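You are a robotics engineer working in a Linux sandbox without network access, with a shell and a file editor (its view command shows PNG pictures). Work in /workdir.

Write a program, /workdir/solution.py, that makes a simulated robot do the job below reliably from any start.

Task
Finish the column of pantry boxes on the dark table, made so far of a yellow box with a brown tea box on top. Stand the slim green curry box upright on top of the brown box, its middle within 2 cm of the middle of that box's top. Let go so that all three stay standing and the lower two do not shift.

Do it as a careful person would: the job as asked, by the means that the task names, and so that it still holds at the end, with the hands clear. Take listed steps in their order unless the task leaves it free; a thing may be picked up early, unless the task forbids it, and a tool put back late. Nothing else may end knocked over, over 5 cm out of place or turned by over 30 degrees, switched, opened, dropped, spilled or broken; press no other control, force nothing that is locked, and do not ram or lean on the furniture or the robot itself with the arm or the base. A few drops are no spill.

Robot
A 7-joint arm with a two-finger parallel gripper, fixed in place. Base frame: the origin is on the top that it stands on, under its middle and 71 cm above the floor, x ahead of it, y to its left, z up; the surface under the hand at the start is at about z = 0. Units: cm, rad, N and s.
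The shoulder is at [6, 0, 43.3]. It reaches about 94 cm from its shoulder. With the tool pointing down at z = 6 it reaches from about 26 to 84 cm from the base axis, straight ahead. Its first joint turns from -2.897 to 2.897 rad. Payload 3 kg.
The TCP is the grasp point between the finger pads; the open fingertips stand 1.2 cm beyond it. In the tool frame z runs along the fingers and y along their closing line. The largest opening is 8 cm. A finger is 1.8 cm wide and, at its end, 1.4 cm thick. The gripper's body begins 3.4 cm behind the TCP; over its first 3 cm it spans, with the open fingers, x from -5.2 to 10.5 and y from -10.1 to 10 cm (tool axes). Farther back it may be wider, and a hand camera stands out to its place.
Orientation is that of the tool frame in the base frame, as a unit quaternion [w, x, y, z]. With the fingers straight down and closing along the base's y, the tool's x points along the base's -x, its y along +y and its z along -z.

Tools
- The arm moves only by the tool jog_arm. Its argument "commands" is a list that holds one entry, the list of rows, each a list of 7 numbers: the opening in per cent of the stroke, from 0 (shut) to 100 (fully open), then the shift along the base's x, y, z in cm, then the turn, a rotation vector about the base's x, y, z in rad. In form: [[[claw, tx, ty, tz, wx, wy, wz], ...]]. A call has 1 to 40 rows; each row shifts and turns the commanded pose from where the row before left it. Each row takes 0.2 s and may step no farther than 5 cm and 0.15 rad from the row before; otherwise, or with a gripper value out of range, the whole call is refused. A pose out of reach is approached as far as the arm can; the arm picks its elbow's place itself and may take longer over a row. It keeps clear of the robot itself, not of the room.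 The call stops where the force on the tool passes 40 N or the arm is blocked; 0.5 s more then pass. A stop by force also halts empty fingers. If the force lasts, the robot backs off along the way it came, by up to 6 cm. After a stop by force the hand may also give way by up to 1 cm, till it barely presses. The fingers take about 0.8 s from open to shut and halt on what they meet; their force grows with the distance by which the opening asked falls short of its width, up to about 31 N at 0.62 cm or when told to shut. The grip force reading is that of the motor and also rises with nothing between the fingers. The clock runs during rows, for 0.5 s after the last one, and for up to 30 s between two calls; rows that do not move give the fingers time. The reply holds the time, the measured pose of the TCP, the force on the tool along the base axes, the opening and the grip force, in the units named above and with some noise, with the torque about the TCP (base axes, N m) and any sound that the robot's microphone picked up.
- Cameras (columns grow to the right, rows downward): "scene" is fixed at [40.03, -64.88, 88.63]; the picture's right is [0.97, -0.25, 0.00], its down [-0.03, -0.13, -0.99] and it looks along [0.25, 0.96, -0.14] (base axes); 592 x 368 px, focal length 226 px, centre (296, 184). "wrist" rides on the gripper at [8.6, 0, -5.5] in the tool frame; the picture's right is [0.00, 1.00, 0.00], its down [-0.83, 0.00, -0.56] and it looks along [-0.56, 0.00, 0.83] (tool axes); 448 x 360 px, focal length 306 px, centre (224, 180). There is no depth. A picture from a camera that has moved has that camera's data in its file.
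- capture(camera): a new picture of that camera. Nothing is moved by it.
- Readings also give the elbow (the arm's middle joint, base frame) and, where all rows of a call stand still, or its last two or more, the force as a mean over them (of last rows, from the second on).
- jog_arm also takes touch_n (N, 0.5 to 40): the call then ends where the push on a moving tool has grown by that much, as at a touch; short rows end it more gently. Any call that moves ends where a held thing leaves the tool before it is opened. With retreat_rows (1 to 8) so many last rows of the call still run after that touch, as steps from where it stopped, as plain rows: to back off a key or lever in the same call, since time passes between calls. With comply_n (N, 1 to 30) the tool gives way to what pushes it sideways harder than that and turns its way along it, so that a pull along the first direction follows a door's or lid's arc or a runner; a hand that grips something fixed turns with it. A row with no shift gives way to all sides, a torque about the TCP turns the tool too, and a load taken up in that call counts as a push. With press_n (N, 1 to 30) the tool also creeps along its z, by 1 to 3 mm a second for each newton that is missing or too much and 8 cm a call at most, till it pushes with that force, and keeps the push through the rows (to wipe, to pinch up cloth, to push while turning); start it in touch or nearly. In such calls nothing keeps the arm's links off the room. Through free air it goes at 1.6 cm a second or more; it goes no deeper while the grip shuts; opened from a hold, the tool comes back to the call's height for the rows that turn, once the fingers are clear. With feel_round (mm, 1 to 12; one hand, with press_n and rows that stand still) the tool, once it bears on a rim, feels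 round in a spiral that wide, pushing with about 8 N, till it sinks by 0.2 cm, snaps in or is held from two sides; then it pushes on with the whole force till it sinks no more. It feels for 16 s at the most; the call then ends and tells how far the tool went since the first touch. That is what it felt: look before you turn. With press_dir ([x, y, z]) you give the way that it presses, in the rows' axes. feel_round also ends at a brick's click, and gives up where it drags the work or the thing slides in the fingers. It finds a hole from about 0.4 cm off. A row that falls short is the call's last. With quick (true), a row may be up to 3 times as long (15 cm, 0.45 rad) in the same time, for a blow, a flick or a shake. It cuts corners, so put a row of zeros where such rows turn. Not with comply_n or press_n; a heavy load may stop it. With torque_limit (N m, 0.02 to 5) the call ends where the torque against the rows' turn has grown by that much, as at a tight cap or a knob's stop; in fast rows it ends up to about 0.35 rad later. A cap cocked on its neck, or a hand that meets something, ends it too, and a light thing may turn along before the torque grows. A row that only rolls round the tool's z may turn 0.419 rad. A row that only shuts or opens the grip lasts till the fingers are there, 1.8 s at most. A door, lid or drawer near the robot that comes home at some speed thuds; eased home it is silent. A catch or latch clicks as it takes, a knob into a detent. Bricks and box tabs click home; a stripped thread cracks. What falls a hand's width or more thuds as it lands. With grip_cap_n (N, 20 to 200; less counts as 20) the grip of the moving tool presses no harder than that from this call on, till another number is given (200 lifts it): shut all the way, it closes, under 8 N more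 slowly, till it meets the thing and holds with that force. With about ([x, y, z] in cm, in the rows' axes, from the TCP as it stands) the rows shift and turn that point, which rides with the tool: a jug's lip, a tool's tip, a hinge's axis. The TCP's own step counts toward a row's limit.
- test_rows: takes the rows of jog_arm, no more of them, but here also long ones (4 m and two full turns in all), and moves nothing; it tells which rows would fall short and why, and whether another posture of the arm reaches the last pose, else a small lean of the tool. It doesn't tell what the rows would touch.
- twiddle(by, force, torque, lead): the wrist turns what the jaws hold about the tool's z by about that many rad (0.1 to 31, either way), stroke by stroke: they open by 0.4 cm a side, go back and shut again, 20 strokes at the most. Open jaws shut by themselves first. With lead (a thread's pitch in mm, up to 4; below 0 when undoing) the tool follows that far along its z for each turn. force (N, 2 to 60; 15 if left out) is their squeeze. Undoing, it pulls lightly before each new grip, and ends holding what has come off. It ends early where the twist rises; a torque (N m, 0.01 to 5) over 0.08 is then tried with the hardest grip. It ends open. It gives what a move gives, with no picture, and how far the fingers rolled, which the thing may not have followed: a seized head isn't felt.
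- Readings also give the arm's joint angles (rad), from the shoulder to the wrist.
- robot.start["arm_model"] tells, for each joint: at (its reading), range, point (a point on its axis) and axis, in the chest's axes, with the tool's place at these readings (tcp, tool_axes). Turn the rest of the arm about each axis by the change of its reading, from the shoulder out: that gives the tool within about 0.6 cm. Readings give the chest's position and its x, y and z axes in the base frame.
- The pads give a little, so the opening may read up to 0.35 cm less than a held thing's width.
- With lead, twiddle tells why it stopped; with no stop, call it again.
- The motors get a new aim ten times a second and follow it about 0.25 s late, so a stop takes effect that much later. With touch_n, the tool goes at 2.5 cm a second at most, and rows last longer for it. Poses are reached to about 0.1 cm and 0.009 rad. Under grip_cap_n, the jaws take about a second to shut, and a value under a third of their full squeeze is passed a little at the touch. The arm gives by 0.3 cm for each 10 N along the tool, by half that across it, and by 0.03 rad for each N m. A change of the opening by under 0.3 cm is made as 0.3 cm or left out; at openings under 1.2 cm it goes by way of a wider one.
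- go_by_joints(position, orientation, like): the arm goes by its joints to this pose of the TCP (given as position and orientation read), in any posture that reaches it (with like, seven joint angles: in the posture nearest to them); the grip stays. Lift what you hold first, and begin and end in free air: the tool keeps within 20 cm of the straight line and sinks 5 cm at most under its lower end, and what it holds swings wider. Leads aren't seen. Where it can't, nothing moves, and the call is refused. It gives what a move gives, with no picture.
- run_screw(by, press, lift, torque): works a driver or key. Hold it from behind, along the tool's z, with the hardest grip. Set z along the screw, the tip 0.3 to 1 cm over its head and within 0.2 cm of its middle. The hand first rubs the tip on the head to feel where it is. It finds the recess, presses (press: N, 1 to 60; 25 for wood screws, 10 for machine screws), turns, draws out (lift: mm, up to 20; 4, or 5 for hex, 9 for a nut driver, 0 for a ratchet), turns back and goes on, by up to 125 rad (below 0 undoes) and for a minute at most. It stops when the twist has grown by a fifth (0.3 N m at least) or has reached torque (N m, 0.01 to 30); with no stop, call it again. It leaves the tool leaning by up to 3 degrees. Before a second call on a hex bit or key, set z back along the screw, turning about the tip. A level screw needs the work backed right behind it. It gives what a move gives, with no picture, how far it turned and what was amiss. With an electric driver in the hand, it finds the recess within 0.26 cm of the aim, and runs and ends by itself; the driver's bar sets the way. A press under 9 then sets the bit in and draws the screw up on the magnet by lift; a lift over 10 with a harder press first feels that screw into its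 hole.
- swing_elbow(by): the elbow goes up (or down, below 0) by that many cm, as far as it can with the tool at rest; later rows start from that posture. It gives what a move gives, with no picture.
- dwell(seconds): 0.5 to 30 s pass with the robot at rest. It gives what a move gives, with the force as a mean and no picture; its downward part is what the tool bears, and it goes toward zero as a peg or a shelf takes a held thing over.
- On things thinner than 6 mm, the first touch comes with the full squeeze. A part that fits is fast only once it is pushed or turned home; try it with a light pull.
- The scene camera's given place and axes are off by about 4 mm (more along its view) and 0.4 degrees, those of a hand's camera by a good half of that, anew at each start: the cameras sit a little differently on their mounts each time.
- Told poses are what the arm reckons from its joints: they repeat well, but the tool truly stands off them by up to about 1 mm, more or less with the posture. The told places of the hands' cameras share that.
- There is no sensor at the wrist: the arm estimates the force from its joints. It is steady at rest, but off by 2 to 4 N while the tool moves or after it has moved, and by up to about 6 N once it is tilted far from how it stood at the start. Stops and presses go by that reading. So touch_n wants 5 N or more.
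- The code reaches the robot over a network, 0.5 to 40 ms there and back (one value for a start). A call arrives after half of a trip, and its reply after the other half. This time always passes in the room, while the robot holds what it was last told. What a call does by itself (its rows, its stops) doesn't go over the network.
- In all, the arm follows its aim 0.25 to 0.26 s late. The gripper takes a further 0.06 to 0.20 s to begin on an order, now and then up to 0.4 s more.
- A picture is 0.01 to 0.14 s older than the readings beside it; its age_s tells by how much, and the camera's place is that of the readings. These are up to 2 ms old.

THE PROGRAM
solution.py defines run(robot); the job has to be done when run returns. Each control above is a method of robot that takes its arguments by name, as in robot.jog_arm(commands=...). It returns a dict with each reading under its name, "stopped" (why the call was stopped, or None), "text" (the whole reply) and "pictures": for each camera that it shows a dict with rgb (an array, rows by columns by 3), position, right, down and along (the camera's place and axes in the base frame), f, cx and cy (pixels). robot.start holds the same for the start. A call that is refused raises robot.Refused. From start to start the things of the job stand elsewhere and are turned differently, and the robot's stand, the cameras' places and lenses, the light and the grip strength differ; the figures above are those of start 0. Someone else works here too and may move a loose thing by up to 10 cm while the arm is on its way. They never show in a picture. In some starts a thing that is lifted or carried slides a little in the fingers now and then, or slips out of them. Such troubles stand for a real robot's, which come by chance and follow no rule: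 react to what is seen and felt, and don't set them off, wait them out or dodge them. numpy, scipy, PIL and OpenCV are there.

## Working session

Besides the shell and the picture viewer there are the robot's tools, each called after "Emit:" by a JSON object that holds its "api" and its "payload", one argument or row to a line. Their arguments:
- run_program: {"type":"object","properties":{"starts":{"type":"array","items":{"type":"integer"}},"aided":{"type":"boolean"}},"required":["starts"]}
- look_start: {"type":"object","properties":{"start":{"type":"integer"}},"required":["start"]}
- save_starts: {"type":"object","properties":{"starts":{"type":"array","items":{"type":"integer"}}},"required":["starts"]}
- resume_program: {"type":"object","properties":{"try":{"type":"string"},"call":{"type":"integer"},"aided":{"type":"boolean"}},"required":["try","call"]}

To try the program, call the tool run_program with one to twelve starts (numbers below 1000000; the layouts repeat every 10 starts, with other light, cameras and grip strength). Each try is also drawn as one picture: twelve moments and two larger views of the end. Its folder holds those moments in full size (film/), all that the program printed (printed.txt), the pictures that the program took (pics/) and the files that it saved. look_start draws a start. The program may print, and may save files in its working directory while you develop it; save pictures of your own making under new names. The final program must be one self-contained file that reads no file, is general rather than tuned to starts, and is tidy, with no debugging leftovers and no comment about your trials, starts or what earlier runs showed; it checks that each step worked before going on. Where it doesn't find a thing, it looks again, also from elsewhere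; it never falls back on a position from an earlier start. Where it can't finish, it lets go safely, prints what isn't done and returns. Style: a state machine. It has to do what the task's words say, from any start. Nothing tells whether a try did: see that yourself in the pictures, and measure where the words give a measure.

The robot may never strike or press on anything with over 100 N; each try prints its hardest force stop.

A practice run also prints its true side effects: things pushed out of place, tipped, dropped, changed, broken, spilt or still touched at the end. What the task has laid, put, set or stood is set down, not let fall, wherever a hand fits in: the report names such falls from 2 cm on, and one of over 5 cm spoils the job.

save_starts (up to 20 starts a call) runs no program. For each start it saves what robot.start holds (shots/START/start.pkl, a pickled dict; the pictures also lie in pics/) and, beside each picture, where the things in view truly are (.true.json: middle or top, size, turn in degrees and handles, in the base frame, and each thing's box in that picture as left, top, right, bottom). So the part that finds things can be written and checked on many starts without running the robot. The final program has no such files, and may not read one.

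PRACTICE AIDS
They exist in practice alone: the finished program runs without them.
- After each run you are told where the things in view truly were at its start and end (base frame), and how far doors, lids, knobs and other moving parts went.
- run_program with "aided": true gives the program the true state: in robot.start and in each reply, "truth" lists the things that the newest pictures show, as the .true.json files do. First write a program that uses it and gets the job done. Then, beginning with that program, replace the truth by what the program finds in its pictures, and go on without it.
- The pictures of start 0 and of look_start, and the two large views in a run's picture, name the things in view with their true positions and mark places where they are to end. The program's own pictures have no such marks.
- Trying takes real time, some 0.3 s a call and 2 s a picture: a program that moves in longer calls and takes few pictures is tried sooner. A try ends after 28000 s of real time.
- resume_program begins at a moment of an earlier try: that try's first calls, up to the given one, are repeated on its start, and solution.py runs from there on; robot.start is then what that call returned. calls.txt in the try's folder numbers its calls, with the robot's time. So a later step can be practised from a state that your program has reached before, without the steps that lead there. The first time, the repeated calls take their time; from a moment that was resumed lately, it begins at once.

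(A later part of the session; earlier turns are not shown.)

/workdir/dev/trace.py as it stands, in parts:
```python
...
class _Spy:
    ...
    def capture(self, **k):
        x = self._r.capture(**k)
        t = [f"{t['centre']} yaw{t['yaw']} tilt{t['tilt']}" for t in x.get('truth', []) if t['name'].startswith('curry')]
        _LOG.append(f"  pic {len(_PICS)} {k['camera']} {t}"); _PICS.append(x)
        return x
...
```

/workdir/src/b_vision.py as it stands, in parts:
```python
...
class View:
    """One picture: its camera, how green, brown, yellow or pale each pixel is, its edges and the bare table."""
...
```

```bash
cd /workdir && cat src/b_vision.py
```

```text
# ---------------------------------------------------------------- pictures and box models

def ramp(x, zero, one):
    return np.clip((x - zero) / (one - zero), 0, 1)


def bilinear(table, layer, u, v):
    u, v = np.clip(u, 0, table.shape[2] - 1.001), np.clip(v, 0, table.shape[1] - 1.001)
    i, j = v.astype(int), u.astype(int)
    a, b, flat, row = v - i, u - j, table.ravel(), table.shape[2]
    k = (layer * table.shape[1] + i) * row + j
    return (1 - a) * ((1 - b) * flat[k] + b * flat[k + 1]) + a * ((1 - b) * flat[k + row] + b * flat[k + row + 1])


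class Carton:
    """What a box looks like: six faces of one colour, with pale patches printed on them.

    A patch is (axis of its face, side, its span along the next axis, its span along the one after),
    in halves of the box's size. Its glossy faces may mirror the colour of a neighbour.
    """

    def __init__(self, size, colour, mirrored, prints):
        self.size, self.colour, self.mirrored = size, colour, mirrored
        faces = [(axis, side, (-1, 1), (-1, 1)) for axis in range(3) for side in (-1, 1)]
        self.quads = np.array([self.quad(*patch) for patch in faces + prints])
        self.printed = np.arange(len(self.quads)) >= len(faces)
        # For each side of a patch, the face beyond it; -1 where it runs within a face.
        middles = (self.quads + np.roll(self.quads, -1, 1)) / size
        self.beyond = np.array([[next((k for k, (axis, side, *_) in enumerate(faces)
                                       if axis != patch[0] and np.isclose(middle[axis], side)), -1) for middle in sides]
                                for patch, sides in zip(faces + prints, middles)])

    def quad(self, axis, side, first, second):
        corners = np.zeros((4, 3))
        corners[:, axis] = side
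        corners[:, (axis + 1) % 3] = np.array(first)[[0, 1, 1, 0]]
        corners[:, (axis + 2) % 3] = np.array(second)[[0, 0, 1, 1]]
        return corners[::-side] * self.size / 2


BANDS_AND_LABELS = [(0, -1, (-1, 1), (0.85, 1)), (0, 1, (-1, 1), (0.85, 1)), (2, 1, (0.85, 1), (-1, 1)),
                    (1, -1, (-0.25, 0.88), (-0.87, 0.87)), (1, -1, (-0.85, -0.4), (-0.5, 0.5))]
CURRY_BOX = Carton(CURRY, "green", None,
                   BANDS_AND_LABELS + [(1, 1, (0, 0.46), (-0.68, 0.68)), (1, 1, (-0.6, -0.18), (-1, 1))])
TEA_BOX = Carton(TEA, "brown", "yellow", BANDS_AND_LABELS + [(1, 1, (-0.08, 1), (-1, 1))])
BARLEY_BOX = Carton(BARLEY, "yellow", "brown", [])


class View:
    """One picture: its camera, how green, brown, yellow or pale each pixel is, its edges and the bare table."""

    def __init__(self, picture, hand=()):
        self.pose = Pose(picture["position"], np.transpose([picture[k] for k in ("right", "down", "along")]))
        self.f, self.centre = picture["f"], np.array([picture["cx"], picture["cy"]])
        rgb = cv2.GaussianBlur(np.float32(picture["rgb"]) / 255, (0, 0), 0.7)
        hue, sat, val = cv2.split(cv2.cvtColor(rgb, cv2.COLOR_RGB2HSV))
        lit = ramp(val, 0.04, 0.08)
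        self.colour = {"green": ramp(hue, 58, 70) * ramp(hue, 125, 108) * ramp(sat, 0.16, 0.34) * lit,
                       "brown": ramp(hue, 6, 12) * ramp(hue, 37, 32) * ramp(sat, 0.38, 0.52) * lit,
                       "yellow": ramp(hue, 34, 39) * ramp(hue, 62, 55) * ramp(sat, 0.36, 0.48) * lit}
        self.pale = ramp(val, 0.25, 0.45) * ramp(sat, 0.52, 0.4)
        self.hand = self.cover(hand)
        gx, gy = (cv2.Sobel(np.log(rgb + 0.1), cv2.CV_32F, *order) / 8 for order in ((1, 0), (0, 1)))
        self.edges = np.pad([(gx * gx).mean(2), (gx * gy).mean(2), (gy * gy).mean(2)], ((0, 0), (1, 1), (1, 1)))
        dark_and_plain = (val < 0.45) & (sat * val < 0.12) & ((gx * gx + gy * gy).mean(2) < 0.06 ** 2)
        self.bare = (cv2.erode(np.uint8(dark_and_plain), np.ones((3, 3))) > 0) & ~self.hand

    def project(self, points):
        local = self.pose.to_local(points)
        return self.centre + self.f * local[..., :2] / np.maximum(local[..., 2:], 0.5)

    def cover(self, boxes):
        """The pixels that these boxes may hide."""
        mask = np.zeros(self.pale.shape, np.uint8)
        for box in boxes:
            points = box.skin(2.0)
            points = points[self.pose.to_local(points)[:, 2] > 1]
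            if len(points) > 2:
                cv2.fillConvexPoly(mask, cv2.convexHull(self.project(points).astype(np.int32)), 1)
        return cv2.dilate(mask, np.ones((7, 7))) > 0

    def shows_near(self, colour, points):
        """Which of the points have some of that colour within a few cm of them in the picture."""
        sums, (u, v) = cv2.integral(self.colour[colour])[None], self.project(points).T
        r = 4 * self.f / np.maximum(self.pose.to_local(points)[:, 2], 5)
        return sum(a * b * bilinear(sums, 0, u + a * r, v + b * r) for a in (-1, 1) for b in (-1, 1)) > 0.15 * r * r


class Clutter:
    """Tells where other things may be: wherever no view looks through to the bare table or the curry box."""

    def __init__(self, views, curry):
        self.views = [(view, np.pad(view.bare | view.cover([Box(curry, CURRY)]), 1)) for view in views]

    def hides(self, points):
        hidden = np.ones(len(points), bool)
        for view, free in self.views:
            u, v = np.clip(view.project(points) + 1, 0, np.array(free.shape[::-1]) - 1).astype(int).T
            hidden &= ~free[v, u]
        return hidden

    def risk(self, points):
        """A measure of how likely the points are to meet something; low ones count most."""
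        height = points[:, 2] - TABLE
        return self.hides(points) @ (np.exp(-height / 2.5) + 0.03 * ramp(height, 32, 20))


class Match:
    """Scores poses of one carton in one view, by the colours inside its faces and the edges around them."""

    def __init__(self, view, carton, occluders=()):
        self.view, self.carton = view, carton
        colour, pale = view.colour[carton.colour], view.pale
        plain = colour + (1 - colour) * (np.maximum(0.8 * pale, view.colour.get(carton.mirrored, 0)) - 1)
        printed = (1 - colour) * (0.8 * pale - 0.4) - 0.8 * colour
        clear = ~(view.cover(occluders) | view.hand) | (colour > 0.5)
        layers = np.array([plain, printed - plain, np.ones_like(plain)]) * clear
        self.sums = np.array([cv2.integral(layer, sdepth=cv2.CV_64F) for layer in layers])

    def outlines(self, p, R):
        """The patches that face the camera: pose index, whether printed, corners and sides in pixels,
        and how surely each side shows as an edge."""
        quads = self.view.project(np.einsum("hij,qcj->hqci", R, self.carton.quads, optimize=True) + p[:, None, None])
        sides = np.roll(quads, -1, 2) - quads
        facing = (quads[..., 0] * sides[..., 1] - quads[..., 1] * sides[..., 0]).sum(2) > 0
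        which, patch = np.nonzero(facing)
        printed, beyond = self.carton.printed[patch], self.carton.beyond[patch]
        weights = np.where(printed[:, None], 0.7 * (beyond < 0), np.where(facing[which[:, None], beyond], 0.25, 1))
        return which, printed, quads[which, patch], sides[which, patch], weights

    def inside(self, layer, corners, sides, steps):
        """Sum of a layer within each outline, from its summed-area table."""
        t = np.linspace(0, 1, steps + 1)
        u, v = corners[..., :1] + sides[..., :1] * (t[1:] + t[:-1]) / 2, corners[..., 1:] + sides[..., 1:] * t
        layer = np.reshape(layer, (-1, 1, 1)).astype(int)
        return (bilinear(self.sums, layer, u, v[..., 1:]) - bilinear(self.sums, layer, u, v[..., :-1])).sum((1, 2))

    def along(self, corners, sides, steps):
        """How many pixels of each side lie on an edge that runs its way."""
        t = (np.arange(steps) + 0.5) / steps
        du, dv = sides[..., :1], sides[..., 1:]
        xx, xy, yy = (bilinear(self.view.edges, k, corners[..., :1] + du * t + 0.5, corners[..., 1:] + dv * t + 0.5)
                      for k in range(3))
        length = np.hypot(du, dv) + 1e-6
        across = np.sqrt(np.maximum(xx * dv * dv - 2 * xy * du * dv + yy * du * du, 0)) / length
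        return (across / (across + 0.04) * length).mean(2)

    def score(self, p, R, edge_weight=0):
        steps = 12 if edge_weight else 5
        which, printed, corners, sides, weights = self.outlines(p, R)
        total = self.inside(printed, corners, sides, steps)
        if edge_weight:
            total += edge_weight * (weights * self.along(corners, sides, steps)).sum(1)
        return np.bincount(which, total, len(p))

    def support(self, pose):
        """How well colours and edges bear the pose out (1 at best), and the share of the box that is in view."""
        _, printed, corners, sides, weights = self.outlines(pose.p[None], pose.R[None])
        seen = self.inside(2, corners, sides, 12)
        area = (corners[..., 0] * sides[..., 1] - corners[..., 1] * sides[..., 0]).sum(1) / 2
        colours = self.inside(printed, corners, sides, 12).sum() / max(seen @ np.where(printed, -0.6, 1), 1)
        edges = (weights * self.along(corners, sides, 24)).sum() / max((weights * np.linalg.norm(sides, axis=2)).sum(), 1)
        return colours, edges, seen[~printed].sum() / max(area[~printed].sum(), 1)


# ---------------------------------------------------------------- finding the boxes

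Sighting = namedtuple("Sighting", "pose colours edges in_view")

PLACES = np.array([(x, y) for x in range(-100, 101, 2) for y in range(-100, 101, 2) if 20 < np.hypot(x, y) < 105], float)
HALF_TURNS = [np.diag(signs) for signs in ((1, 1, 1), (-1, -1, 1), (1, -1, -1), (-1, 1, -1))]
UPRIGHT, ON_EDGE, FLAT = np.eye(3), turn(Y * np.pi / 2), turn(X * np.pi / 2)


def climb(score, start, spread, rounds=6, count=120):
    """Maximise a score by sampling ever more closely around the best tries."""
    random = np.random.default_rng(0)
    best, mean, cov = np.array(start, float), np.array(start, float), np.diag(np.square(spread))
    for _ in range(rounds):
        tries = np.vstack([best, random.multivariate_normal(mean, cov, count)])
        elite = tries[np.argsort(-score(tries))[:count // 8]]
        cov = 0.25 * cov + 0.75 * (elite - mean).T @ (elite - mean) / len(elite)
        best, mean = elite[0], elite.mean(0)
    return best


def score_of(score, pose, edge_weight=0):
    return score(pose.p[None], pose.R[None], edge_weight)[0]


def slide_to_fit(score, pose, spread, edge_weight=0, count=120):
    """The best pose that a shift on the level and a turn about the vertical make of this one."""
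    def poses(x):
        return pose.p + level(x), turn(x[:, 2:] * Z) @ pose.R
    p, R = poses(climb(lambda x: score(*poses(x), edge_weight), np.zeros(3), spread * np.array([1, 1, 0.2]), 6, count)[None])
    return Pose(p[0], R[0])


def tilt_to_fit(score, pose, spread, edge_weight=0):
    """The best pose that any small shift and turn make of this one."""
    def poses(x):
        return pose.p + x[:, :3], turn(x[:, 3:]) @ pose.R
    spreads = spread * np.array([1, 1, 1, 0.15, 0.15, 0.15])
    p, R = poses(climb(lambda x: score(*poses(x), edge_weight), np.zeros(6), spreads, 10, 240)[None])
    return Pose(p[0], R[0])


def scan(score, view, colour, z, rest, flips, places=PLACES):
    """Rough poses of a box that rests that way with its middle at height z, one for each way round."""
    places = np.c_[places, np.full(len(places), z)]
    places = places[view.shows_near(colour, places)]
    if not len(places):
        return []
    turns = turn(np.outer(np.arange(6) * np.pi / 6, Z)) @ rest
    p, R = np.repeat(places, len(turns), 0), np.tile(turns, (len(places), 1, 1))
    best = [np.argmax(score(p, R @ flip)) for flip in flips]
    return [slide_to_fit(score, Pose(p[k], R[k] @ flip), 1.0) for k, flip in zip(best, flips)]


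def column_of(tea):
    """The tea box at that pose and the barley box under it."""
    return [Box(tea, TEA), Box(tea.shifted(-Z * (TEA[2] + BARLEY[2]) / 2), BARLEY)]


def find_column(view, known=None, occluders=(), places=PLACES):
    """The best sighting of a brown box on a yellow one, or None. Its pose is the brown box's."""
    tea, barley = Match(view, TEA_BOX, occluders), Match(view, BARLEY_BOX, occluders)

    def score(p, R, edge_weight=0):
        upper, lower = tea.score(p, R, edge_weight), barley.score(p - Z * (TEA[2] + BARLEY[2]) / 2, R, edge_weight)
        return upper + lower + 2 * np.minimum(np.minimum(upper, lower), 0)

    poses = scan(score, view, "brown", COLUMN_TOP - TEA[2] / 2, UPRIGHT, HALF_TURNS[:2], places) + [known] * bool(known)
    if not poses:
        return None
    pose = max((slide_to_fit(score, pose, 0.5, 12, 200) for pose in poses), key=lambda pose: score_of(score, pose, 12))
    pose = max((slide_to_fit(tea.score, Pose(pose.p, pose.R @ flip), 0.4, 8) for flip in HALF_TURNS[:2]),
               key=lambda pose: score_of(tea.score, pose, 1))
    return Sighting(pose, *tea.support(pose))


def find_curry(view, tea=None, known=None):
    """The best sighting of the curry box, standing or lying on the table or on the column, or None."""
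    match = Match(view, CURRY_BOX, column_of(tea) if tea else ())
    if known:
        pose = slide_to_fit(match.score, slide_to_fit(match.score, known, 0.7), 0.3, 4)
        sighting = Sighting(pose, *match.support(pose))
        if sighting.colours > 0.7 and apart(pose, known) < 1:
            return sighting
    poses = []
    for rest, flips in ((UPRIGHT, HALF_TURNS[:2]), (ON_EDGE, HALF_TURNS), (FLAT, HALF_TURNS)):
        rise = np.abs(rest[2]) @ CURRY / 2
        poses += scan(match.score, view, "green", TABLE + rise, rest, flips)
        if tea:
            on_top = tea.p[:2] + np.array(list(itertools.product((-2, 0, 2), repeat=2)))
            poses += [pose for pose in scan(match.score, view, "green", COLUMN_TOP + rise, rest, flips, on_top)
                      if np.linalg.norm(level(pose.p - tea.p)) < 5]
    if not poses:
        return None
    pose = slide_to_fit(match.score, max(poses, key=lambda pose: score_of(match.score, pose)), 0.3, 4)
    return Sighting(pose, *match.support(pose))


def find_fallen(views, tea, rough):
    """The pose of the fallen curry box, which may lie aslant on something, from several views."""
    matches = [Match(view, CURRY_BOX, column_of(tea)) for view in views]

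    def score(p, R, edge_weight=0):
        return sum(match.score(p, R, edge_weight) for match in matches)

    poses = [tilt_to_fit(score, Pose(rough.p, rough.R @ flip), 1.5) for flip in HALF_TURNS]
    pose = tilt_to_fit(score, max(poses, key=lambda pose: score_of(score, pose)), 0.4, 4)
    return slide_to_fit(score, at_rest(pose), 0.2, 4) if apart(pose, at_rest(pose)) < 0.8 else pose


def find_held(view, tool, hold):
    """A sighting of the curry box, in the tool frame, after it may have slid or swung between the pads."""
    match = Match(view, CURRY_BOX)

    def poses(x):
        swing = turn(x[:, 3:] * Y)
        return tool.to_base(x[:, :3] + swing @ hold.p), tool.R @ swing @ hold.R

    def fit(swing):
        x = climb(lambda x: match.score(*poses(x)), np.zeros(4), (1.0, 0.3, 1.2, swing), 8, 300)
        x = climb(lambda x: match.score(*poses(x), 4), x, (0.2, 0.1, 0.3, swing / 6), 8, 200)
        p, R = poses(x[None])
        pose = Pose(p[0], R[0])
        return Sighting(tool.inverse() @ pose, *match.support(pose)), score_of(match.score, pose, 4)

    (slid, slid_score), (swung, swung_score) = fit(0.0), fit(0.25)
    return swung if swung_score > slid_score + 0.012 * abs(slid_score) else slid
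```

```bash
cd /workdir && wc src/* && head -c 29000 src/c_job.py
```

```text
  323  1624 13230 src/a_base.py
  294  2061 15488 src/b_vision.py
  549  3196 27264 src/c_job.py
 1166  6881 55982 total


# ---------------------------------------------------------------- grasps and routes

# tip: where the box fills the whole stroke, the fingertip corner that goes in first (tool frame).
Grasp = namedtuple("Grasp", "on_box opening width tip", defaults=[None])
# start: the posture from which the grasp is approached; rise, end: how high a fallen box is lifted,
# and the posture in which it then hangs over its goal.
Plan = namedtuple("Plan", "grasp goal start rise end", defaults=[None, None])

CARRY_GAP = 4.5
HOVER = 5.5
TRAVEL_Z = 36.0
AIM = 1.2
ENTRY = 1.3     # how deep the fingertips go beside a box that lies flat
ROLL = 0.08     # how much the hand is rolled while the first of them goes in


def is_upright(pose):
    return pose.R[2, 2] > 0.999


def upright_at(foot, R):
    """The curry box standing on that spot, facing the way R does."""
    return Pose(foot + Z * CURRY[2] / 2, turn(Z * np.arctan2(-R[0, 1], R[1, 1])))


def top_of(tea):
    return tea.p + Z * TEA[2] / 2


def way_in(tool):
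    """From free air to a grasp: high over it, just short of it, and there."""
    near = tool.backed(HOVER)
    return [near.shifted(4 * Z).raised_to(TRAVEL_Z), near, tool]


def away_from(tea, pose):
    away = level(pose.p - tea.p)
    return away / max(np.linalg.norm(away), 5.0)


def upright_grasps(curry, tea):
    """Ways to take the standing box by its broad faces, best first: central, deep, clear of the column."""
    column, options = column_of(tea), []
    for heading, lean, along, depth in itertools.product((0, np.pi), np.radians([0, -15, 15, -30, 30, 45, 60, 70, 80]),
                                                         (0, -1, 1, -2, 2, -2.8, 2.8), (2.8, 2.3, 1.8, 1.3)):
        on_box = Pose(R=turn(Z * heading)) @ Pose((along, 0, CURRY[2] / 2 - depth), pointing(0, lean))
        if lean * along < 0 or clearance(HAND, [on_box], [Box(Pose(), CURRY)]) < 0.55:
            continue
        tool = curry @ on_box
        approach = [tool, tool.backed(HOVER / 2), tool.backed(HOVER), tool.backed(HOVER).shifted(6 * Z)]
        lifted = [tool.shifted(rise * (Z + 0.15 * away_from(tea, curry))) for rise in (4, 9)]
        hand_room = clearance(HAND, approach + lifted, column)
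        # The box tops mirror the lamps unless the camera looks back along the base's x.
        glare = max(0, (tool.R @ CAMERA_ALONG)[0] + 0.3)
        for opening in (8.0, 6.0, 4.6):
            room = min(hand_room, clearance(finger_points(opening), approach, column))
            cost = (2.5 * max(0, 2.0 - room) + 8 * max(0, 1.2 - room) + 2.5 * abs(lean) + 0.7 * abs(along)
                    - 1.2 * depth - 0.4 * opening + glare)
            if room > 0.4:
                options.append((cost, Grasp(on_box, opening, CURRY[1])))
    return [grasp for _, grasp in sorted(options, key=lambda option: option[0])]


def edging(curry, grasp, outside, depth, roll):
    """The tool pose with the leading fingertip that far outside the flat box and below its top, the other raised."""
    tool = curry @ grasp.on_box
    inward, up = -np.sign(grasp.tip[1]) * tool.R[:, 1], curry.R @ resting_axes(curry)[0].R[:, 2]
    rolled = tool.turned(roll * np.cross(inward, up), tool.to_base(grasp.tip))
    return rolled.shifted((ENTRY - depth) * up - outside * inward)


def fallen_grasps(curry, tea, clutter):
    """Ways to take the fallen box from above, each with a cost for how tight it is."""
    axes, (length, width, height) = resting_axes(curry)
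    column, own = column_of(tea), [Box(Pose(), CURRY)]
    for heading, lean, along in itertools.product((0, np.pi), np.radians([-45, -30, -15, 0, 15, 30, 45, 60]),
                                                  np.array([-1, -0.5, 0, 0.5, 1]) * (length / 2 - 1.5)):
        R = turn(Z * heading) @ pointing(0, lean)
        if width < STROKE - 1:
            grasps = [Grasp(axes @ Pose((along, 0, height / 2 - depth), R), opening, width)
                      for depth in (2.8, 1.8) for opening in (8.0, 5.5)]
        else:
            corner = np.array([-0.9 * np.sign(lean), 0, 1.2])
            on_box = axes @ Pose((along, 0, height / 2 - ENTRY) - R @ corner, R)
            grasps = [Grasp(on_box, STROKE, width, corner + side * STROKE / 2 * Y) for side in (-1, 1) if lean]
        for grasp in grasps:
            tool = curry @ grasp.on_box
            low = [tool] if grasp.tip is None else [edging(curry, grasp, 0.8, 0.6, ROLL), edging(curry, grasp, -0.6, ENTRY, 0)]
            hand = np.vstack([HAND, finger_points(grasp.opening)])
            if clearance(HAND, [grasp.on_box], own) < 0.55 or clearance(hand, low, [layer(0)]) < 0.4:
                continue
            room = clearance(hand, low + sweep(*way_in(tool)), column)
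            pushed = Box(low[-1] @ grasp.on_box.inverse(), CURRY).skin()
            cost = (2.5 * max(0, 2.0 - room) + 0.3 * max(clutter.risk(pose.to_base(hand)) for pose in low)
                    + 3 * (clearance(pushed, [Pose()], column) < -0.2) - 0.2 * grasp.opening
                    + 0.5 * (axes.inverse() @ grasp.on_box).p[2] - 0.25 * height + abs(lean))
            if room > 0.7:
                yield cost, grasp


def carry_route(tool, hold, goal, tea):
    """Tool poses that take the held box up and over its goal, by the shortest way that is clear of the column."""
    above, load = (goal @ hold.inverse()).shifted(CARRY_GAP * Z), np.vstack([HAND, Box(hold, CURRY).skin(2.0)])
    start = tool.shifted(1.5 * away_from(tea, tool))
    for up, over in ((0.2, 0.5), (0.2, 0.3), (0.4, 0.3), (0.4, 0.1), (0.7, 0.1), (1.0, 0.0)):
        route = [start.shifted(up * (above.p[2] - tool.p[2]) * Z), start.toward(above, over).raised_to(above.p[2]), above]
        if clearance(load, sweep(*route), column_of(tea)) > 2.0:
            break
    return route


def beside_column(above, origin, tea):
    """A tool pose level with the one above the column, from which the held box does not hide the column's top."""
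    side = above.R[:, 1] * np.copysign(9.0, (origin.p - above.p) @ above.R[:, 1])
    for back in range(0, 12, 2):
        beside = above.shifted(side - back * unit(level(above.R[:, 0])))
        ray = beside.to_local(top_of(tea)) - CAMERA_AT
        if np.arctan2(-ray[0], ray[2]) < CAMERA_LEAN + 0.15:
            break
    return beside


# ---------------------------------------------------------------- planning

def plan_stacking(arm, curry, tea):
    """The best grasp of the standing box with which the arm can take it onto the column, or None."""
    for grasp in upright_grasps(curry, tea):
        tool, hold = curry @ grasp.on_box, grasp.on_box.inverse()
        for R in sorted((tea.R @ flip for flip in HALF_TURNS[:2]), key=lambda R: -R[:, 0] @ curry.R[:, 0]):
            goal = upright_at(top_of(tea), R)
            poses = way_in(tool) + carry_route(tool, hold, goal, tea) + [goal @ grasp.on_box]
            for chain in arm.postures(poses, column_of(tea)):
                return Plan(grasp, goal, chain[0])
    return None


class Righting:
    """Plans how to stand the fallen box on the table, or how to lay it where that can be done."""

    RISES = (DISHES + 3, DISHES + 10, DISHES + 18, COLUMN_TOP + 8)

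    def __init__(self, arm, tea, clutter):
        self.arm, self.tea, self.clutter, self.column = arm, tea, clutter, column_of(tea)
        self.spots, self.standable = self.free_spots(), {}

    def free_spots(self):
        """A few places with bare table all round, near the column but with room for the hand; with their costs."""
        disc = np.array([(r * np.cos(a), r * np.sin(a), 0) for r in (2, 5, 8, 11) for a in np.arange(0, 6.28, 0.3)])
        places = np.c_[PLACES, np.full(len(PLACES), TABLE)]
        places = places[np.abs(np.linalg.norm(level(places - self.tea.p), axis=1) - 23) < 7]
        costs = np.array([20 * self.clutter.hides(place + disc).mean() + 0.1 * abs(np.linalg.norm(place) - 62)
                          + 0.1 * np.linalg.norm(level(place - self.tea.p)) for place in places])
        spots = []
        for k in np.argsort(costs):
            if costs[k] < costs.min() + 3 and all(np.linalg.norm(places[k] - spot) > 5 for _, spot in spots):
                spots.append((costs[k] - costs.min(), places[k]))
        return spots[:6]

    def goals(self, curry, grasp, standing):
        """Poses in which the box can be left, with their costs, cheapest first."""
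        rest = at_rest(Pose(R=UPRIGHT if standing else curry.R if abs(curry.R[2, 2]) < 0.7 else ON_EDGE))
        hand, options = np.vstack([HAND, finger_points(grasp.opening)]), []
        for (cost, spot), yaw in itertools.product(self.spots, np.arange(12) * np.pi / 6):
            goal = Pose(level(spot), turn(yaw * Z)) @ rest
            tool = goal @ grasp.on_box
            if clearance(hand, [tool], [layer(0)]) > 0.4 and clearance(hand, way_in(tool), self.column) > 2.5:
                options.append((cost + 0.3 * self.clutter.risk(tool.to_base(hand))
                                + 0.5 * np.linalg.norm(turn_between(curry.R, goal.R)), goal))
        return sorted(options, key=lambda option: option[0])

    def swing(self, grasp, lifted, goal):
        """The lowest clear swing from one of the lifted postures to over the goal: its cost, rise and end."""
        tool, load = goal @ grasp.on_box, np.vstack([HAND, Box(grasp.on_box.inverse(), CURRY).skin(2.0)])
        poses = [tool.shifted(rise * Z) for rise in self.RISES[::-1]] + way_in(tool)[::-1]
        for chain in itertools.islice(self.arm.postures(poses, self.column), 2):
            for rise, start, end in zip(self.RISES, lifted, chain[len(self.RISES) - 1::-1]):
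                if self.arm.swing_is_clear(start, end, load, self.column + [layer(DISHES - 2)]):
                    yield 0.12 * rise + 0.4 * np.abs(end - start).max(), rise, end
                    break

    def can_stand_from(self, curry):
        key = tuple(np.round(np.r_[curry.p, curry.R[:, 2]], 1))
        if key not in self.standable:
            self.standable[key] = self.plan(curry, None) is not None
        return self.standable[key]

    def plan(self, curry, lay_cost):
        """The cheapest plan, or None. Without a cost for laying the box down first, any good plan that stands it."""
        options = []
        for cost, grasp in fallen_grasps(curry, self.tea, self.clutter):
            height, pointing_up = grasp.on_box.p[2], grasp.on_box.R[2, 2]
            if pointing_up < 0.1 and height > (0 if grasp.tip is None else 5):
                options.append((cost + 3 * (1 + pointing_up), grasp, True))
            if lay_cost:
                options.append((cost + lay_cost + 0.2 * abs(height), grasp, False))
        bound, best = np.inf if lay_cost else 10.0, None
        for grasp_cost, grasp, standing in sorted(options, key=lambda option: option[0]):
            if grasp_cost + 3 > bound:
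                break
            tool = curry @ grasp.on_box
            poses = way_in(tool) + [tool.shifted(rise * Z) for rise in self.RISES]
            chain = next(self.arm.postures(poses, self.column), None)
            for goal_cost, goal in self.goals(curry, grasp, standing) if chain else []:
                if grasp_cost + goal_cost + 2.5 > bound:
                    break
                for swing_cost, rise, end in self.swing(grasp, chain[3:], goal):
                    cost = grasp_cost + goal_cost + swing_cost
                    if cost < bound and (standing or self.can_stand_from(goal)):
                        bound, best = cost, Plan(grasp, goal, chain[0], rise, end)
                if best and not lay_cost:
                    return best
        return best


# ---------------------------------------------------------------- the job

def is_curry(seen):
    return seen is not None and seen.colours > 0.5 and seen.in_view > 0.2


def is_column(seen):
    return seen is not None and seen.in_view > 0.2 and (seen.edges > 0.7 or seen.colours > 0.4)


class Job:
    """The state machine: each state is a method that does one step, checks it and returns the next state."""

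    MOST_VISITS = 20

    def __init__(self, robot):
        self.robot, self.arm = robot, Arm(robot)
        self.tea = self.curry = None    # where the two boxes were last seen
        self.clutter = None             # where other things may be, once the curry box has fallen
        self.plan = None                # how the curry box is taken, and where it goes
        self.hold = None                # its pose in the tool frame, while it is held
        self.visits = Counter()

    def run(self):
        state = self.survey
        while state:
            self.visits[state.__name__] += 1
            try:
                if self.visits[state.__name__] > self.MOST_VISITS:
                    raise Trouble(f"the step '{state.__name__}' keeps failing")
                state = state()
            except Dropped:
                print("The curry box slipped out of the fingers.")
                state = self.back_off
            except (Trouble, self.robot.Refused) as trouble:
                print(f"Not done: the curry box is not standing on the column, because {trouble}.")
                state = self.let_go()

    # ---- states

    def survey(self):
        """Look over the table till the column and the curry box have both been seen well."""
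        spots, self.curry = self.likely_spots(), None
        for attempt in range(16):
            if not spots:
                break
            if not self.look_at(spots.pop(0), 52, np.pi, 0.3, attempt // 2):
                continue
            view = self.view()
            column = find_column(view, self.tea)
            if is_column(column) and column.in_view > 0.8:
                self.tea = column.pose
            curry = find_curry(view, column.pose if is_column(column) else self.tea)
            if is_curry(curry) and curry.in_view > 0.8:
                self.curry = curry.pose
            if self.tea and self.curry:
                return self.inspect if self.visits["back_off"] or not is_upright(self.curry) else self.approach
            if attempt < 6:
                spots = [seen.pose.p for seen, wanted in ((column, is_column(column) and not self.tea),
                                                          (curry, is_curry(curry) and not self.curry)) if wanted] + spots
        raise Trouble("the curry box cannot be found" if self.tea else "the column cannot be found")

    def inspect(self):
        """Look at a box that has fallen from more sides, to see how it lies and what is around it."""
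        views = [self.view()]
        for variant in (1, 2):
            if self.look_at(self.curry.p, 46, np.pi, 0.3, variant):
                views.append(self.view())
        self.curry = find_fallen(views, self.tea, self.curry)
        self.clutter = Clutter(views, self.curry)
        return self.approach

    def approach(self):
        """Choose a grasp and bring the open fingers round the box, looking again on the way."""
        arm = self.arm
        if is_upright(self.curry):
            self.plan = plan_stacking(arm, self.curry, self.tea)
        else:
            self.plan = Righting(arm, self.tea, self.clutter).plan(self.curry, 7 + 3 * self.visits["turn_over"])
        if not self.plan:
            raise Trouble("the hand cannot get at it")
        grasp, came = self.plan.grasp, []
        self.travel(self.plan.start)
        arm.grip(grasp.opening)
        for stage in range(2):
            came.append(way_in(self.curry @ grasp.on_box)[stage])
            arrived = arm.move(came[-1], step=2.0)
            seen = find_curry(self.view(), self.tea, self.curry)
            if not (arrived and is_curry(seen)) or apart(seen.pose, self.curry) > 1.0:
                print("The curry box is not where it was seen before.")
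                arm.move(came[0])
                return self.survey
            self.curry = seen.pose
        if arm.move(self.curry @ grasp.on_box, step=0.5, touch_n=8) if grasp.tip is None else self.edge_in():
            return self.take
        print("The fingers did not get round the curry box.")
        arm.move(*reversed(came), step=2.0)
        return self.survey

    def take(self):
        """Shut the fingers and check that they hold the box as planned."""
        self.arm.grip(0)
        planned = self.hold = self.arm.pose.inverse() @ self.curry
        if abs(self.arm.gap - self.plan.grasp.width) < 0.5 and self.check_hold() and apart(self.hold, planned) < 1.5:
            return self.lift
        print("The fingers have not taken the curry box well.")
        self.release()
        return self.survey

    def lift(self):
        """Raise the box off its support and check that it has come along."""
        arm, planned = self.arm, self.hold
        self.haul(arm.pose.shifted(3 * (Z + 0.15 * away_from(self.tea, self.curry))), step=1.0)
        if (not self.check_hold() or apart(self.hold, planned) > 1.2) and self.visits["put_back"] < 5:
            print("The curry box has slid in the fingers.")
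            return self.put_back
        return self.turn_over if self.plan.rise else self.place if self.curry.p[2] > COLUMN_TOP else self.carry

    def turn_over(self):
        """Swing the fallen box round to its planned pose on the table, and leave it there."""
        plan = self.plan
        self.haul((self.curry @ plan.grasp.on_box).shifted(plan.rise * Z), step=2.0)
        arrived = self.arm.swing_to(plan.end)
        self.check_grip()
        if not arrived:
            raise Trouble("the arm cannot turn it over")
        self.curry = plan.goal
        self.haul((plan.goal @ self.hold.inverse()).shifted(CARRY_GAP * Z), step=2.0)
        self.set_down(plan.goal)
        self.release()
        return self.survey

    def carry(self):
        """Take the box over the column, and see where the column's top is now."""
        route = carry_route(self.arm.pose, self.hold, self.plan.goal, self.tea)
        for way in (route, [beside_column(route[-1], self.curry, self.tea)]):
            self.haul(*way, step=2.0)
            view = self.view()
            self.check_hold(view)
            column = find_column(view, self.tea, [Box(self.arm.pose @ self.hold, CURRY)])
            if is_column(column):
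                self.tea = column.pose
                return self.place
        print("The column is not where it was seen before.")
        self.haul(route[1], route[0], step=2.0)
        self.tea = None
        return self.put_back

    def place(self):
        """Set the box down on the middle of the brown box, and let go."""
        goal = upright_at(top_of(self.tea), self.plan.goal.R)
        self.haul((goal @ self.hold.inverse()).shifted(CARRY_GAP * Z), step=2.0)
        self.set_down(goal)
        self.release()
        return self.verify

    def verify(self):
        """Look at the finished column; take the box again if it stands too far off the middle."""
        for attempt in range(3):
            if not self.look_at(top_of(self.tea) + 3 * Z, 38, np.pi - 0.7, 0.65, attempt):
                continue
            view = self.view()
            curry = find_curry(view, self.tea, upright_at(top_of(self.tea), self.plan.goal.R))
            if not (is_curry(curry) and is_upright(curry.pose) and curry.pose.p[2] > COLUMN_TOP):
                continue
            column = find_column(view, self.tea, [Box(curry.pose, CURRY)])
            if is_column(column):
                self.tea = column.pose
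            self.curry = curry.pose
            off = np.linalg.norm(level(self.curry.p - self.tea.p))
            if off > AIM and (self.visits["verify"] < 3 or off > 2.0):
                return self.approach
            print(f"Done: the curry box stands on the brown box, {off:.1f} cm from the middle of its top.")
            return None
        return self.survey

    def put_back(self):
        """Set the box down where it came from, so as to take it afresh."""
        self.set_down(self.curry)
        self.release()
        return self.survey

    def back_off(self):
        """Take the empty hand out of the way of a box that has slipped."""
        self.hold = None
        self.arm.grip(self.plan.grasp.opening)
        self.arm.move(self.arm.pose.shifted(6 * Z).raised_to(TRAVEL_Z))
        return self.survey

    def let_go(self):
        """Leave things safe: whatever is held is set down, and the hand is raised."""
        try:
            if self.hold:
                self.set_down(self.curry)
                self.release()
            self.arm.move(self.arm.pose.raised_to(TRAVEL_Z))
        except (Trouble, Dropped, self.robot.Refused) as trouble:
            print(f"The hand could not be cleared: {trouble!r}")

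    # ---- looking

    def view(self):
        picture = self.robot.capture(camera="wrist")["pictures"]["wrist"]
        return View(picture, [finger.carried_by(self.arm.pose) for finger in fingers(self.arm.gap)])

    def likely_spots(self):
        """Where to look: where the scene camera sees the boxes, around them, then all over the table."""
        fresh = self.visits["survey"] > 1
        view = View((self.robot.capture(camera="scene") if fresh else self.robot.start)["pictures"]["scene"])
        seen = find_curry(view, self.tea)
        curry, tea = seen.pose if is_curry(seen) else self.curry, self.tea
        if curry and not tea:
            seen = find_column(view, places=PLACES[np.linalg.norm(PLACES - curry.p[:2], axis=1) < 45])
            tea = seen.pose if seen and seen.edges > 0.7 else None
        known = [pose.p for pose in (curry, tea) if pose]
        spots = [np.mean(known, 0)] + [known[0] + 22 * way for way in (0 * X, Y, -Y, -X)] if known else []
        return spots + [turn(azimuth * Z) @ (62, 0, 10) for azimuth in (1.0, 1.5, 0.5, 0.0, -0.5)]

    def look_at(self, target, distance, heading, slant, variant):
        """Point the wrist camera at the target; each variant prefers another side. False if out of reach."""
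        azimuth = np.arctan2(target[1], target[0])
        sides = [(heading, slant), (azimuth, slant + 0.3), (azimuth + np.pi / 2, slant)]
        for heading, tilt in sides[variant % 3:] + sides[:variant % 3]:
            pose = lookout(target, distance, heading, tilt).raised_to(COLUMN_TOP + CURRY[2] + 6)
            for joints, in self.arm.postures([pose], []):
                self.travel(joints)
                self.arm.move(self.arm.pose)
                return True
        return False

    def check_hold(self, view=None):
        """Measure how the box sits in the fingers. False if the picture does not tell."""
        seen = find_held(view or self.view(), self.arm.pose, self.hold)
        if seen.colours > 0.4:
            self.hold = seen.pose
        return seen.colours > 0.4

    def check_grip(self):
        if self.arm.gap < self.plan.grasp.width - 0.8 or "left the tool" in (self.arm.reading["stopped"] or ""):
            raise Dropped

    # ---- moving

    def travel(self, joints):
        """Take the empty hand to a posture, over the top of everything."""
        arm = self.arm
        obstacles = (column_of(self.tea) if self.tea else []) + ([Box(self.curry, CURRY)] if self.curry else [])
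        for _ in range(3):
            path = [arm.forward(between)[0] for between in np.linspace(arm.joints, joints, 32)]
            hand = np.vstack([HAND, finger_points(arm.gap)])
            if clearance(hand, path, obstacles) > 2.5 and min(pose.p[2] for pose in path) > TRAVEL_Z - 4:
                break
            arm.move(arm.pose.shifted(6 * Z))
        if arm.swing_to(joints):
            return
        if self.tea or not all(arm.swing_to(posture) for posture in [*ROUND_THE_MAST, joints]):
            raise Trouble("the arm is blocked")

    def edge_in(self):
        """Get the fingers down both sides of the flat box, which is as wide as they open. True if they are.

        One fingertip goes down beside it till the other feels its top. The first then pushes it along,
        which leaves the second just clear of its far edge, and the hand rolls level and presses down.
        """
        arm, curry, grasp = self.arm, self.curry, self.plan.grasp

        def depth():
            up = curry.R @ resting_axes(curry)[0].R[:, 2]
            return ENTRY + ((curry @ grasp.on_box).to_base(grasp.tip) - arm.pose.to_base(grasp.tip)) @ up

        arm.move(edging(curry, grasp, 0.8, -1.2, ROLL), step=1.0)
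        if arm.move(edging(curry, grasp, 0.8, 1.6, ROLL), step=0.15, touch_n=7):
            return False
        top = depth() - ROLL * STROKE
        arm.move(edging(curry, grasp, 0.8, top + 0.33, ROLL), edging(curry, grasp, -0.4, top + 0.33, ROLL), step=0.3)
        arm.move(edging(curry, grasp, -0.55, top + 0.33, 0), step=0.1, touch_n=25)
        arm.move(edging(curry, grasp, -0.55, top + ENTRY + 0.2, 0), step=0.2, touch_n=25)
        self.curry = arm.pose @ grasp.on_box.inverse()
        return depth() - top > 0.7

    def haul(self, *poses, step, touch_n=None):
        """Move with the box in the fingers. True if a touch ended the move."""
        arrived = self.arm.move(*poses, step=step, **({"touch_n": touch_n} if touch_n else {}))
        self.check_grip()
        if not arrived and not touch_n:
            raise Trouble("the arm cannot go on with it")
        return not arrived

    def set_down(self, goal):
        """Lower the held box to the goal till its support is felt."""
        arm = self.arm
        for _ in range(6):
            self.check_hold()
            tool = goal @ self.hold.inverse()
            height = arm.pose.p[2] - tool.p[2]
            if height > 2.0:
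                touched = self.haul(tool.shifted(height * Z), tool.shifted(1.2 * Z), step=0.4, touch_n=8)
            else:
                touched = self.haul(tool.shifted(height * Z), tool.shifted(-1.2 * Z), step=0.15, touch_n=5)
            if touched:
                self.check_hold()
                if lowest(arm.pose @ self.hold) < lowest(goal) + 0.9:
                    return
        raise Trouble("no support is felt under it")

    def release(self):
        """Open the fingers and draw them off the box."""
        arm = self.arm
        arm.grip(self.plan.grasp.opening)
        self.curry, self.hold = arm.pose @ self.hold, None
        if self.plan.grasp.tip is not None:
            self.twist_off()
        high, near, _ = way_in(arm.pose)
        arm.move(near, step=1.0)
        arm.move(high)

    def twist_off(self):
        """Open pads still rub on a box as wide as the stroke: twist them to and fro as they rise, so that it stays."""
        arm = self.arm
        for strokes in (20, 36, 60):
            start = arm.pose
            pad = start.to_base(self.plan.grasp.tip * (0.6, 0, 0.75))
            arm.move(*[start.turned(0.14 * (-1) ** k * start.R[:, 1], pad).shifted(3.2 * k / strokes * Z)
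                       for k in range(strokes)], start.shifted(3.2 * Z), step=3.5)
            seen = find_held(self.view(), arm.pose, start.shifted(1.6 * Z).inverse() @ self.curry)
            raised = lowest(arm.pose @ seen.pose) - lowest(self.curry)
            if raised < 0.8 or seen.colours < 0.4:
                return
            arm.move(arm.pose.shifted(-raised * Z), step=0.3, touch_n=8)


def run(robot):
    Job(robot).run()
```

```bash
cd /workdir && tail -c +29001 src/c_job.py; cat dev/trace.py; cat dev/sum.py; cat mk.sh
```

```text
import pickle as _pickle
_LOG = []
def _fmt(s):
    if s is None: return 'None'
    rv = np.degrees(Rotation.from_matrix(s.pose.R).as_rotvec())
    return f"{s.pose.p} rot{rv.round()} c{s.colours:.2f} e{s.edges:.2f} v{s.in_view:.2f}"
def _wrap(name):
    f = globals()[name]
    def g(*a, **k):
        r = f(*a, **k); _LOG.append(f"   {name} {_fmt(r)}"); return r
    globals()[name] = g
for _n in ('find_curry', 'find_column', 'find_held'): _wrap(_n)
def _state(name):
    f = getattr(Job, name)
    def g(self, *a, **k):
        _LOG.append(f"{name} t={self.arm.reading['clock']} tcp={self.arm.pose.p} gap={self.arm.gap} j={self.arm.joints}")
        return f(self, *a, **k)
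    g.__name__ = name
    setattr(Job, name, g)
for _n in [n for n in 'survey approach take lift carry place verify put_back back_off inspect turn_over edge_in twist_off let_go release pull_in'.split() if hasattr(Job, n)]: _state(_n)
_ff = find_fallen
def find_fallen(*a):
    r = _ff(*a); _LOG.append(f"   find_fallen {r.p} top{r.R[:,2]} front{r.R[:,1]}"); return r
_pl = Righting.plan
def _p(self, curry, lay):
    r = _pl(self, curry, lay)
    if lay: _LOG.append(f"   PLAN {r and (r.grasp.on_box.p, r.grasp.on_box.R[:,2], r.grasp.tip, 'goal', r.goal.p, r.goal.R[:,2], r.goal.R[:,1], r.rise, r.start, r.end)}".replace('array',''))
    return r
Righting.plan = _p
_jog = Arm.jog
def _j(self, rows, **o):
    r = _jog(self, rows, **o)
    if not r: _LOG.append(f"   STOP {self.pose.p} F={self.reading['wrist_force']} {str(self.reading['stopped'] or self.reading['text'][-250:])[:150]}")
    return r
Arm.jog = _j
class _Spy:
    def __init__(self, robot): self._r = robot
    def __getattr__(self, n): return getattr(self._r, n)
    def capture(self, **k):
        x = self._r.capture(**k)
        t = [f"{t['centre']} yaw{t['yaw']} tilt{t['tilt']}" for t in x.get('truth', []) if t['name'].startswith('curry')]
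        _LOG.append(f"  pic {len(_PICS)} {k['camera']} {t}"); _PICS.append(x)
        return x
_PICS = []
def run(robot):
    np.set_printoptions(suppress=True, precision=2, linewidth=200)
    try: Job(_Spy(robot)).run()
    finally:
        open('trace.txt', 'w').write('\n'.join(_LOG) + '\n'); _pickle.dump(_PICS, open('pics.pkl', 'wb'))
import sys,glob,re
for d in sorted(glob.glob(sys.argv[1])):
    try: L=open(d+'/trace.txt').read().splitlines()
    except Exception as e: print(d,'no trace'); continue
    print(d.split('/')[-1],' '.join(l.split()[0][:4] for l in L if l and not l.startswith(' ')))
    if len(sys.argv)>2:
        for l in L:
            if re.search(sys.argv[2],l): print('    ',l[:140].strip())
cd /workdir; cat src/[abc]_*.py dev/trace.py > solution.py; python -m pyflakes solution.py 2>/dev/null; python -c "import ast;ast.parse(open('solution.py').read())"
```

```bash
cd /workdir && python - <<'E'
s=open('src/c_job.py').read()
s=s.replace('''        fresh = self.visits["survey"] > 1
        view = View((self.robot.capture(camera="scene") if fresh else self.robot.start)["pictures"]["scene"])
''','''        view = View(self.robot.capture(camera="scene")["pictures"]["scene"])
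''')
open('src/c_job.py','w').write(s)
E
sh mk.sh
```

```text
(no output)
```

Emit:
{"api": "resume_program", "payload": {
  "try": "023_start218",
  "call": 25,
  "aided": true
}}

```text
start 218: the program ran to its end; ended at 859 s after 436 calls; force stops 0; side effects: curry tipped; gyoza press was pushed out of place; curry was dropped, not set down; picture: runs/035_start218/film.png
truly, at the start (base frame, cm): curry roux box middle [21.8, 68.7, 8.0], turned 180.0 degrees; roasted tea box middle [30.0, 50.0, 21.0], turned 180.0 degrees
truly, at the end (base frame, cm): curry roux box middle [17.7, 75.8, 1.4], turned 34.0 degrees; roasted tea box middle [30.5, 48.7, 21.0], turned -175.0 degrees; barley tea box middle [30.0, 48.7, 7.5], turned -171.0 degrees; folded dumpling skin middle [7.5, 65.0, 0.4], turned 90.0 degrees; hot water key middle [-16.2, 75.2, 24.3], slid to -0.0 (shut 0.0, open 0.2); dumpling press middle [1.2, 82.5, 0.9], turned 116.0 degrees
truly, parts that move: dumpling press leaf turns from 0 (shut) to 180 (open) degrees: -0 at the start, -0 to -0 on the way, -0 at the end; hot water key slides from 0 (shut) to 2 (open) mm: -0 at the start, -0 to -0 on the way, -0 at the end
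The fingers did not get round the curry box.
The curry box is not where it was seen before.
The curry box is not where it was seen before.
The curry box is not where it was seen before.
The fingers did not get round the curry box.
The fingers did not get round the curry box.
The fingers did not get round the curry box.
The curry box is not where it was seen before.
The curry box is not where it was seen before.
The curry box is not where it was seen before.
The curry box is not where it was seen before.
The curry box is not where it was seen before.
The curry box is not where it was seen before.
The curry box is not where it was seen before.
The curry box is not where it was seen before.
The curry box is not where it was seen before.
The fingers did not get round the curry box.
The fingers did not get round the curry box.
The curry box is not where it was seen before.
The curry box is not where it was seen before.
Not done: the curry box is not standing on the column, because the step 'survey' keeps failing.
```

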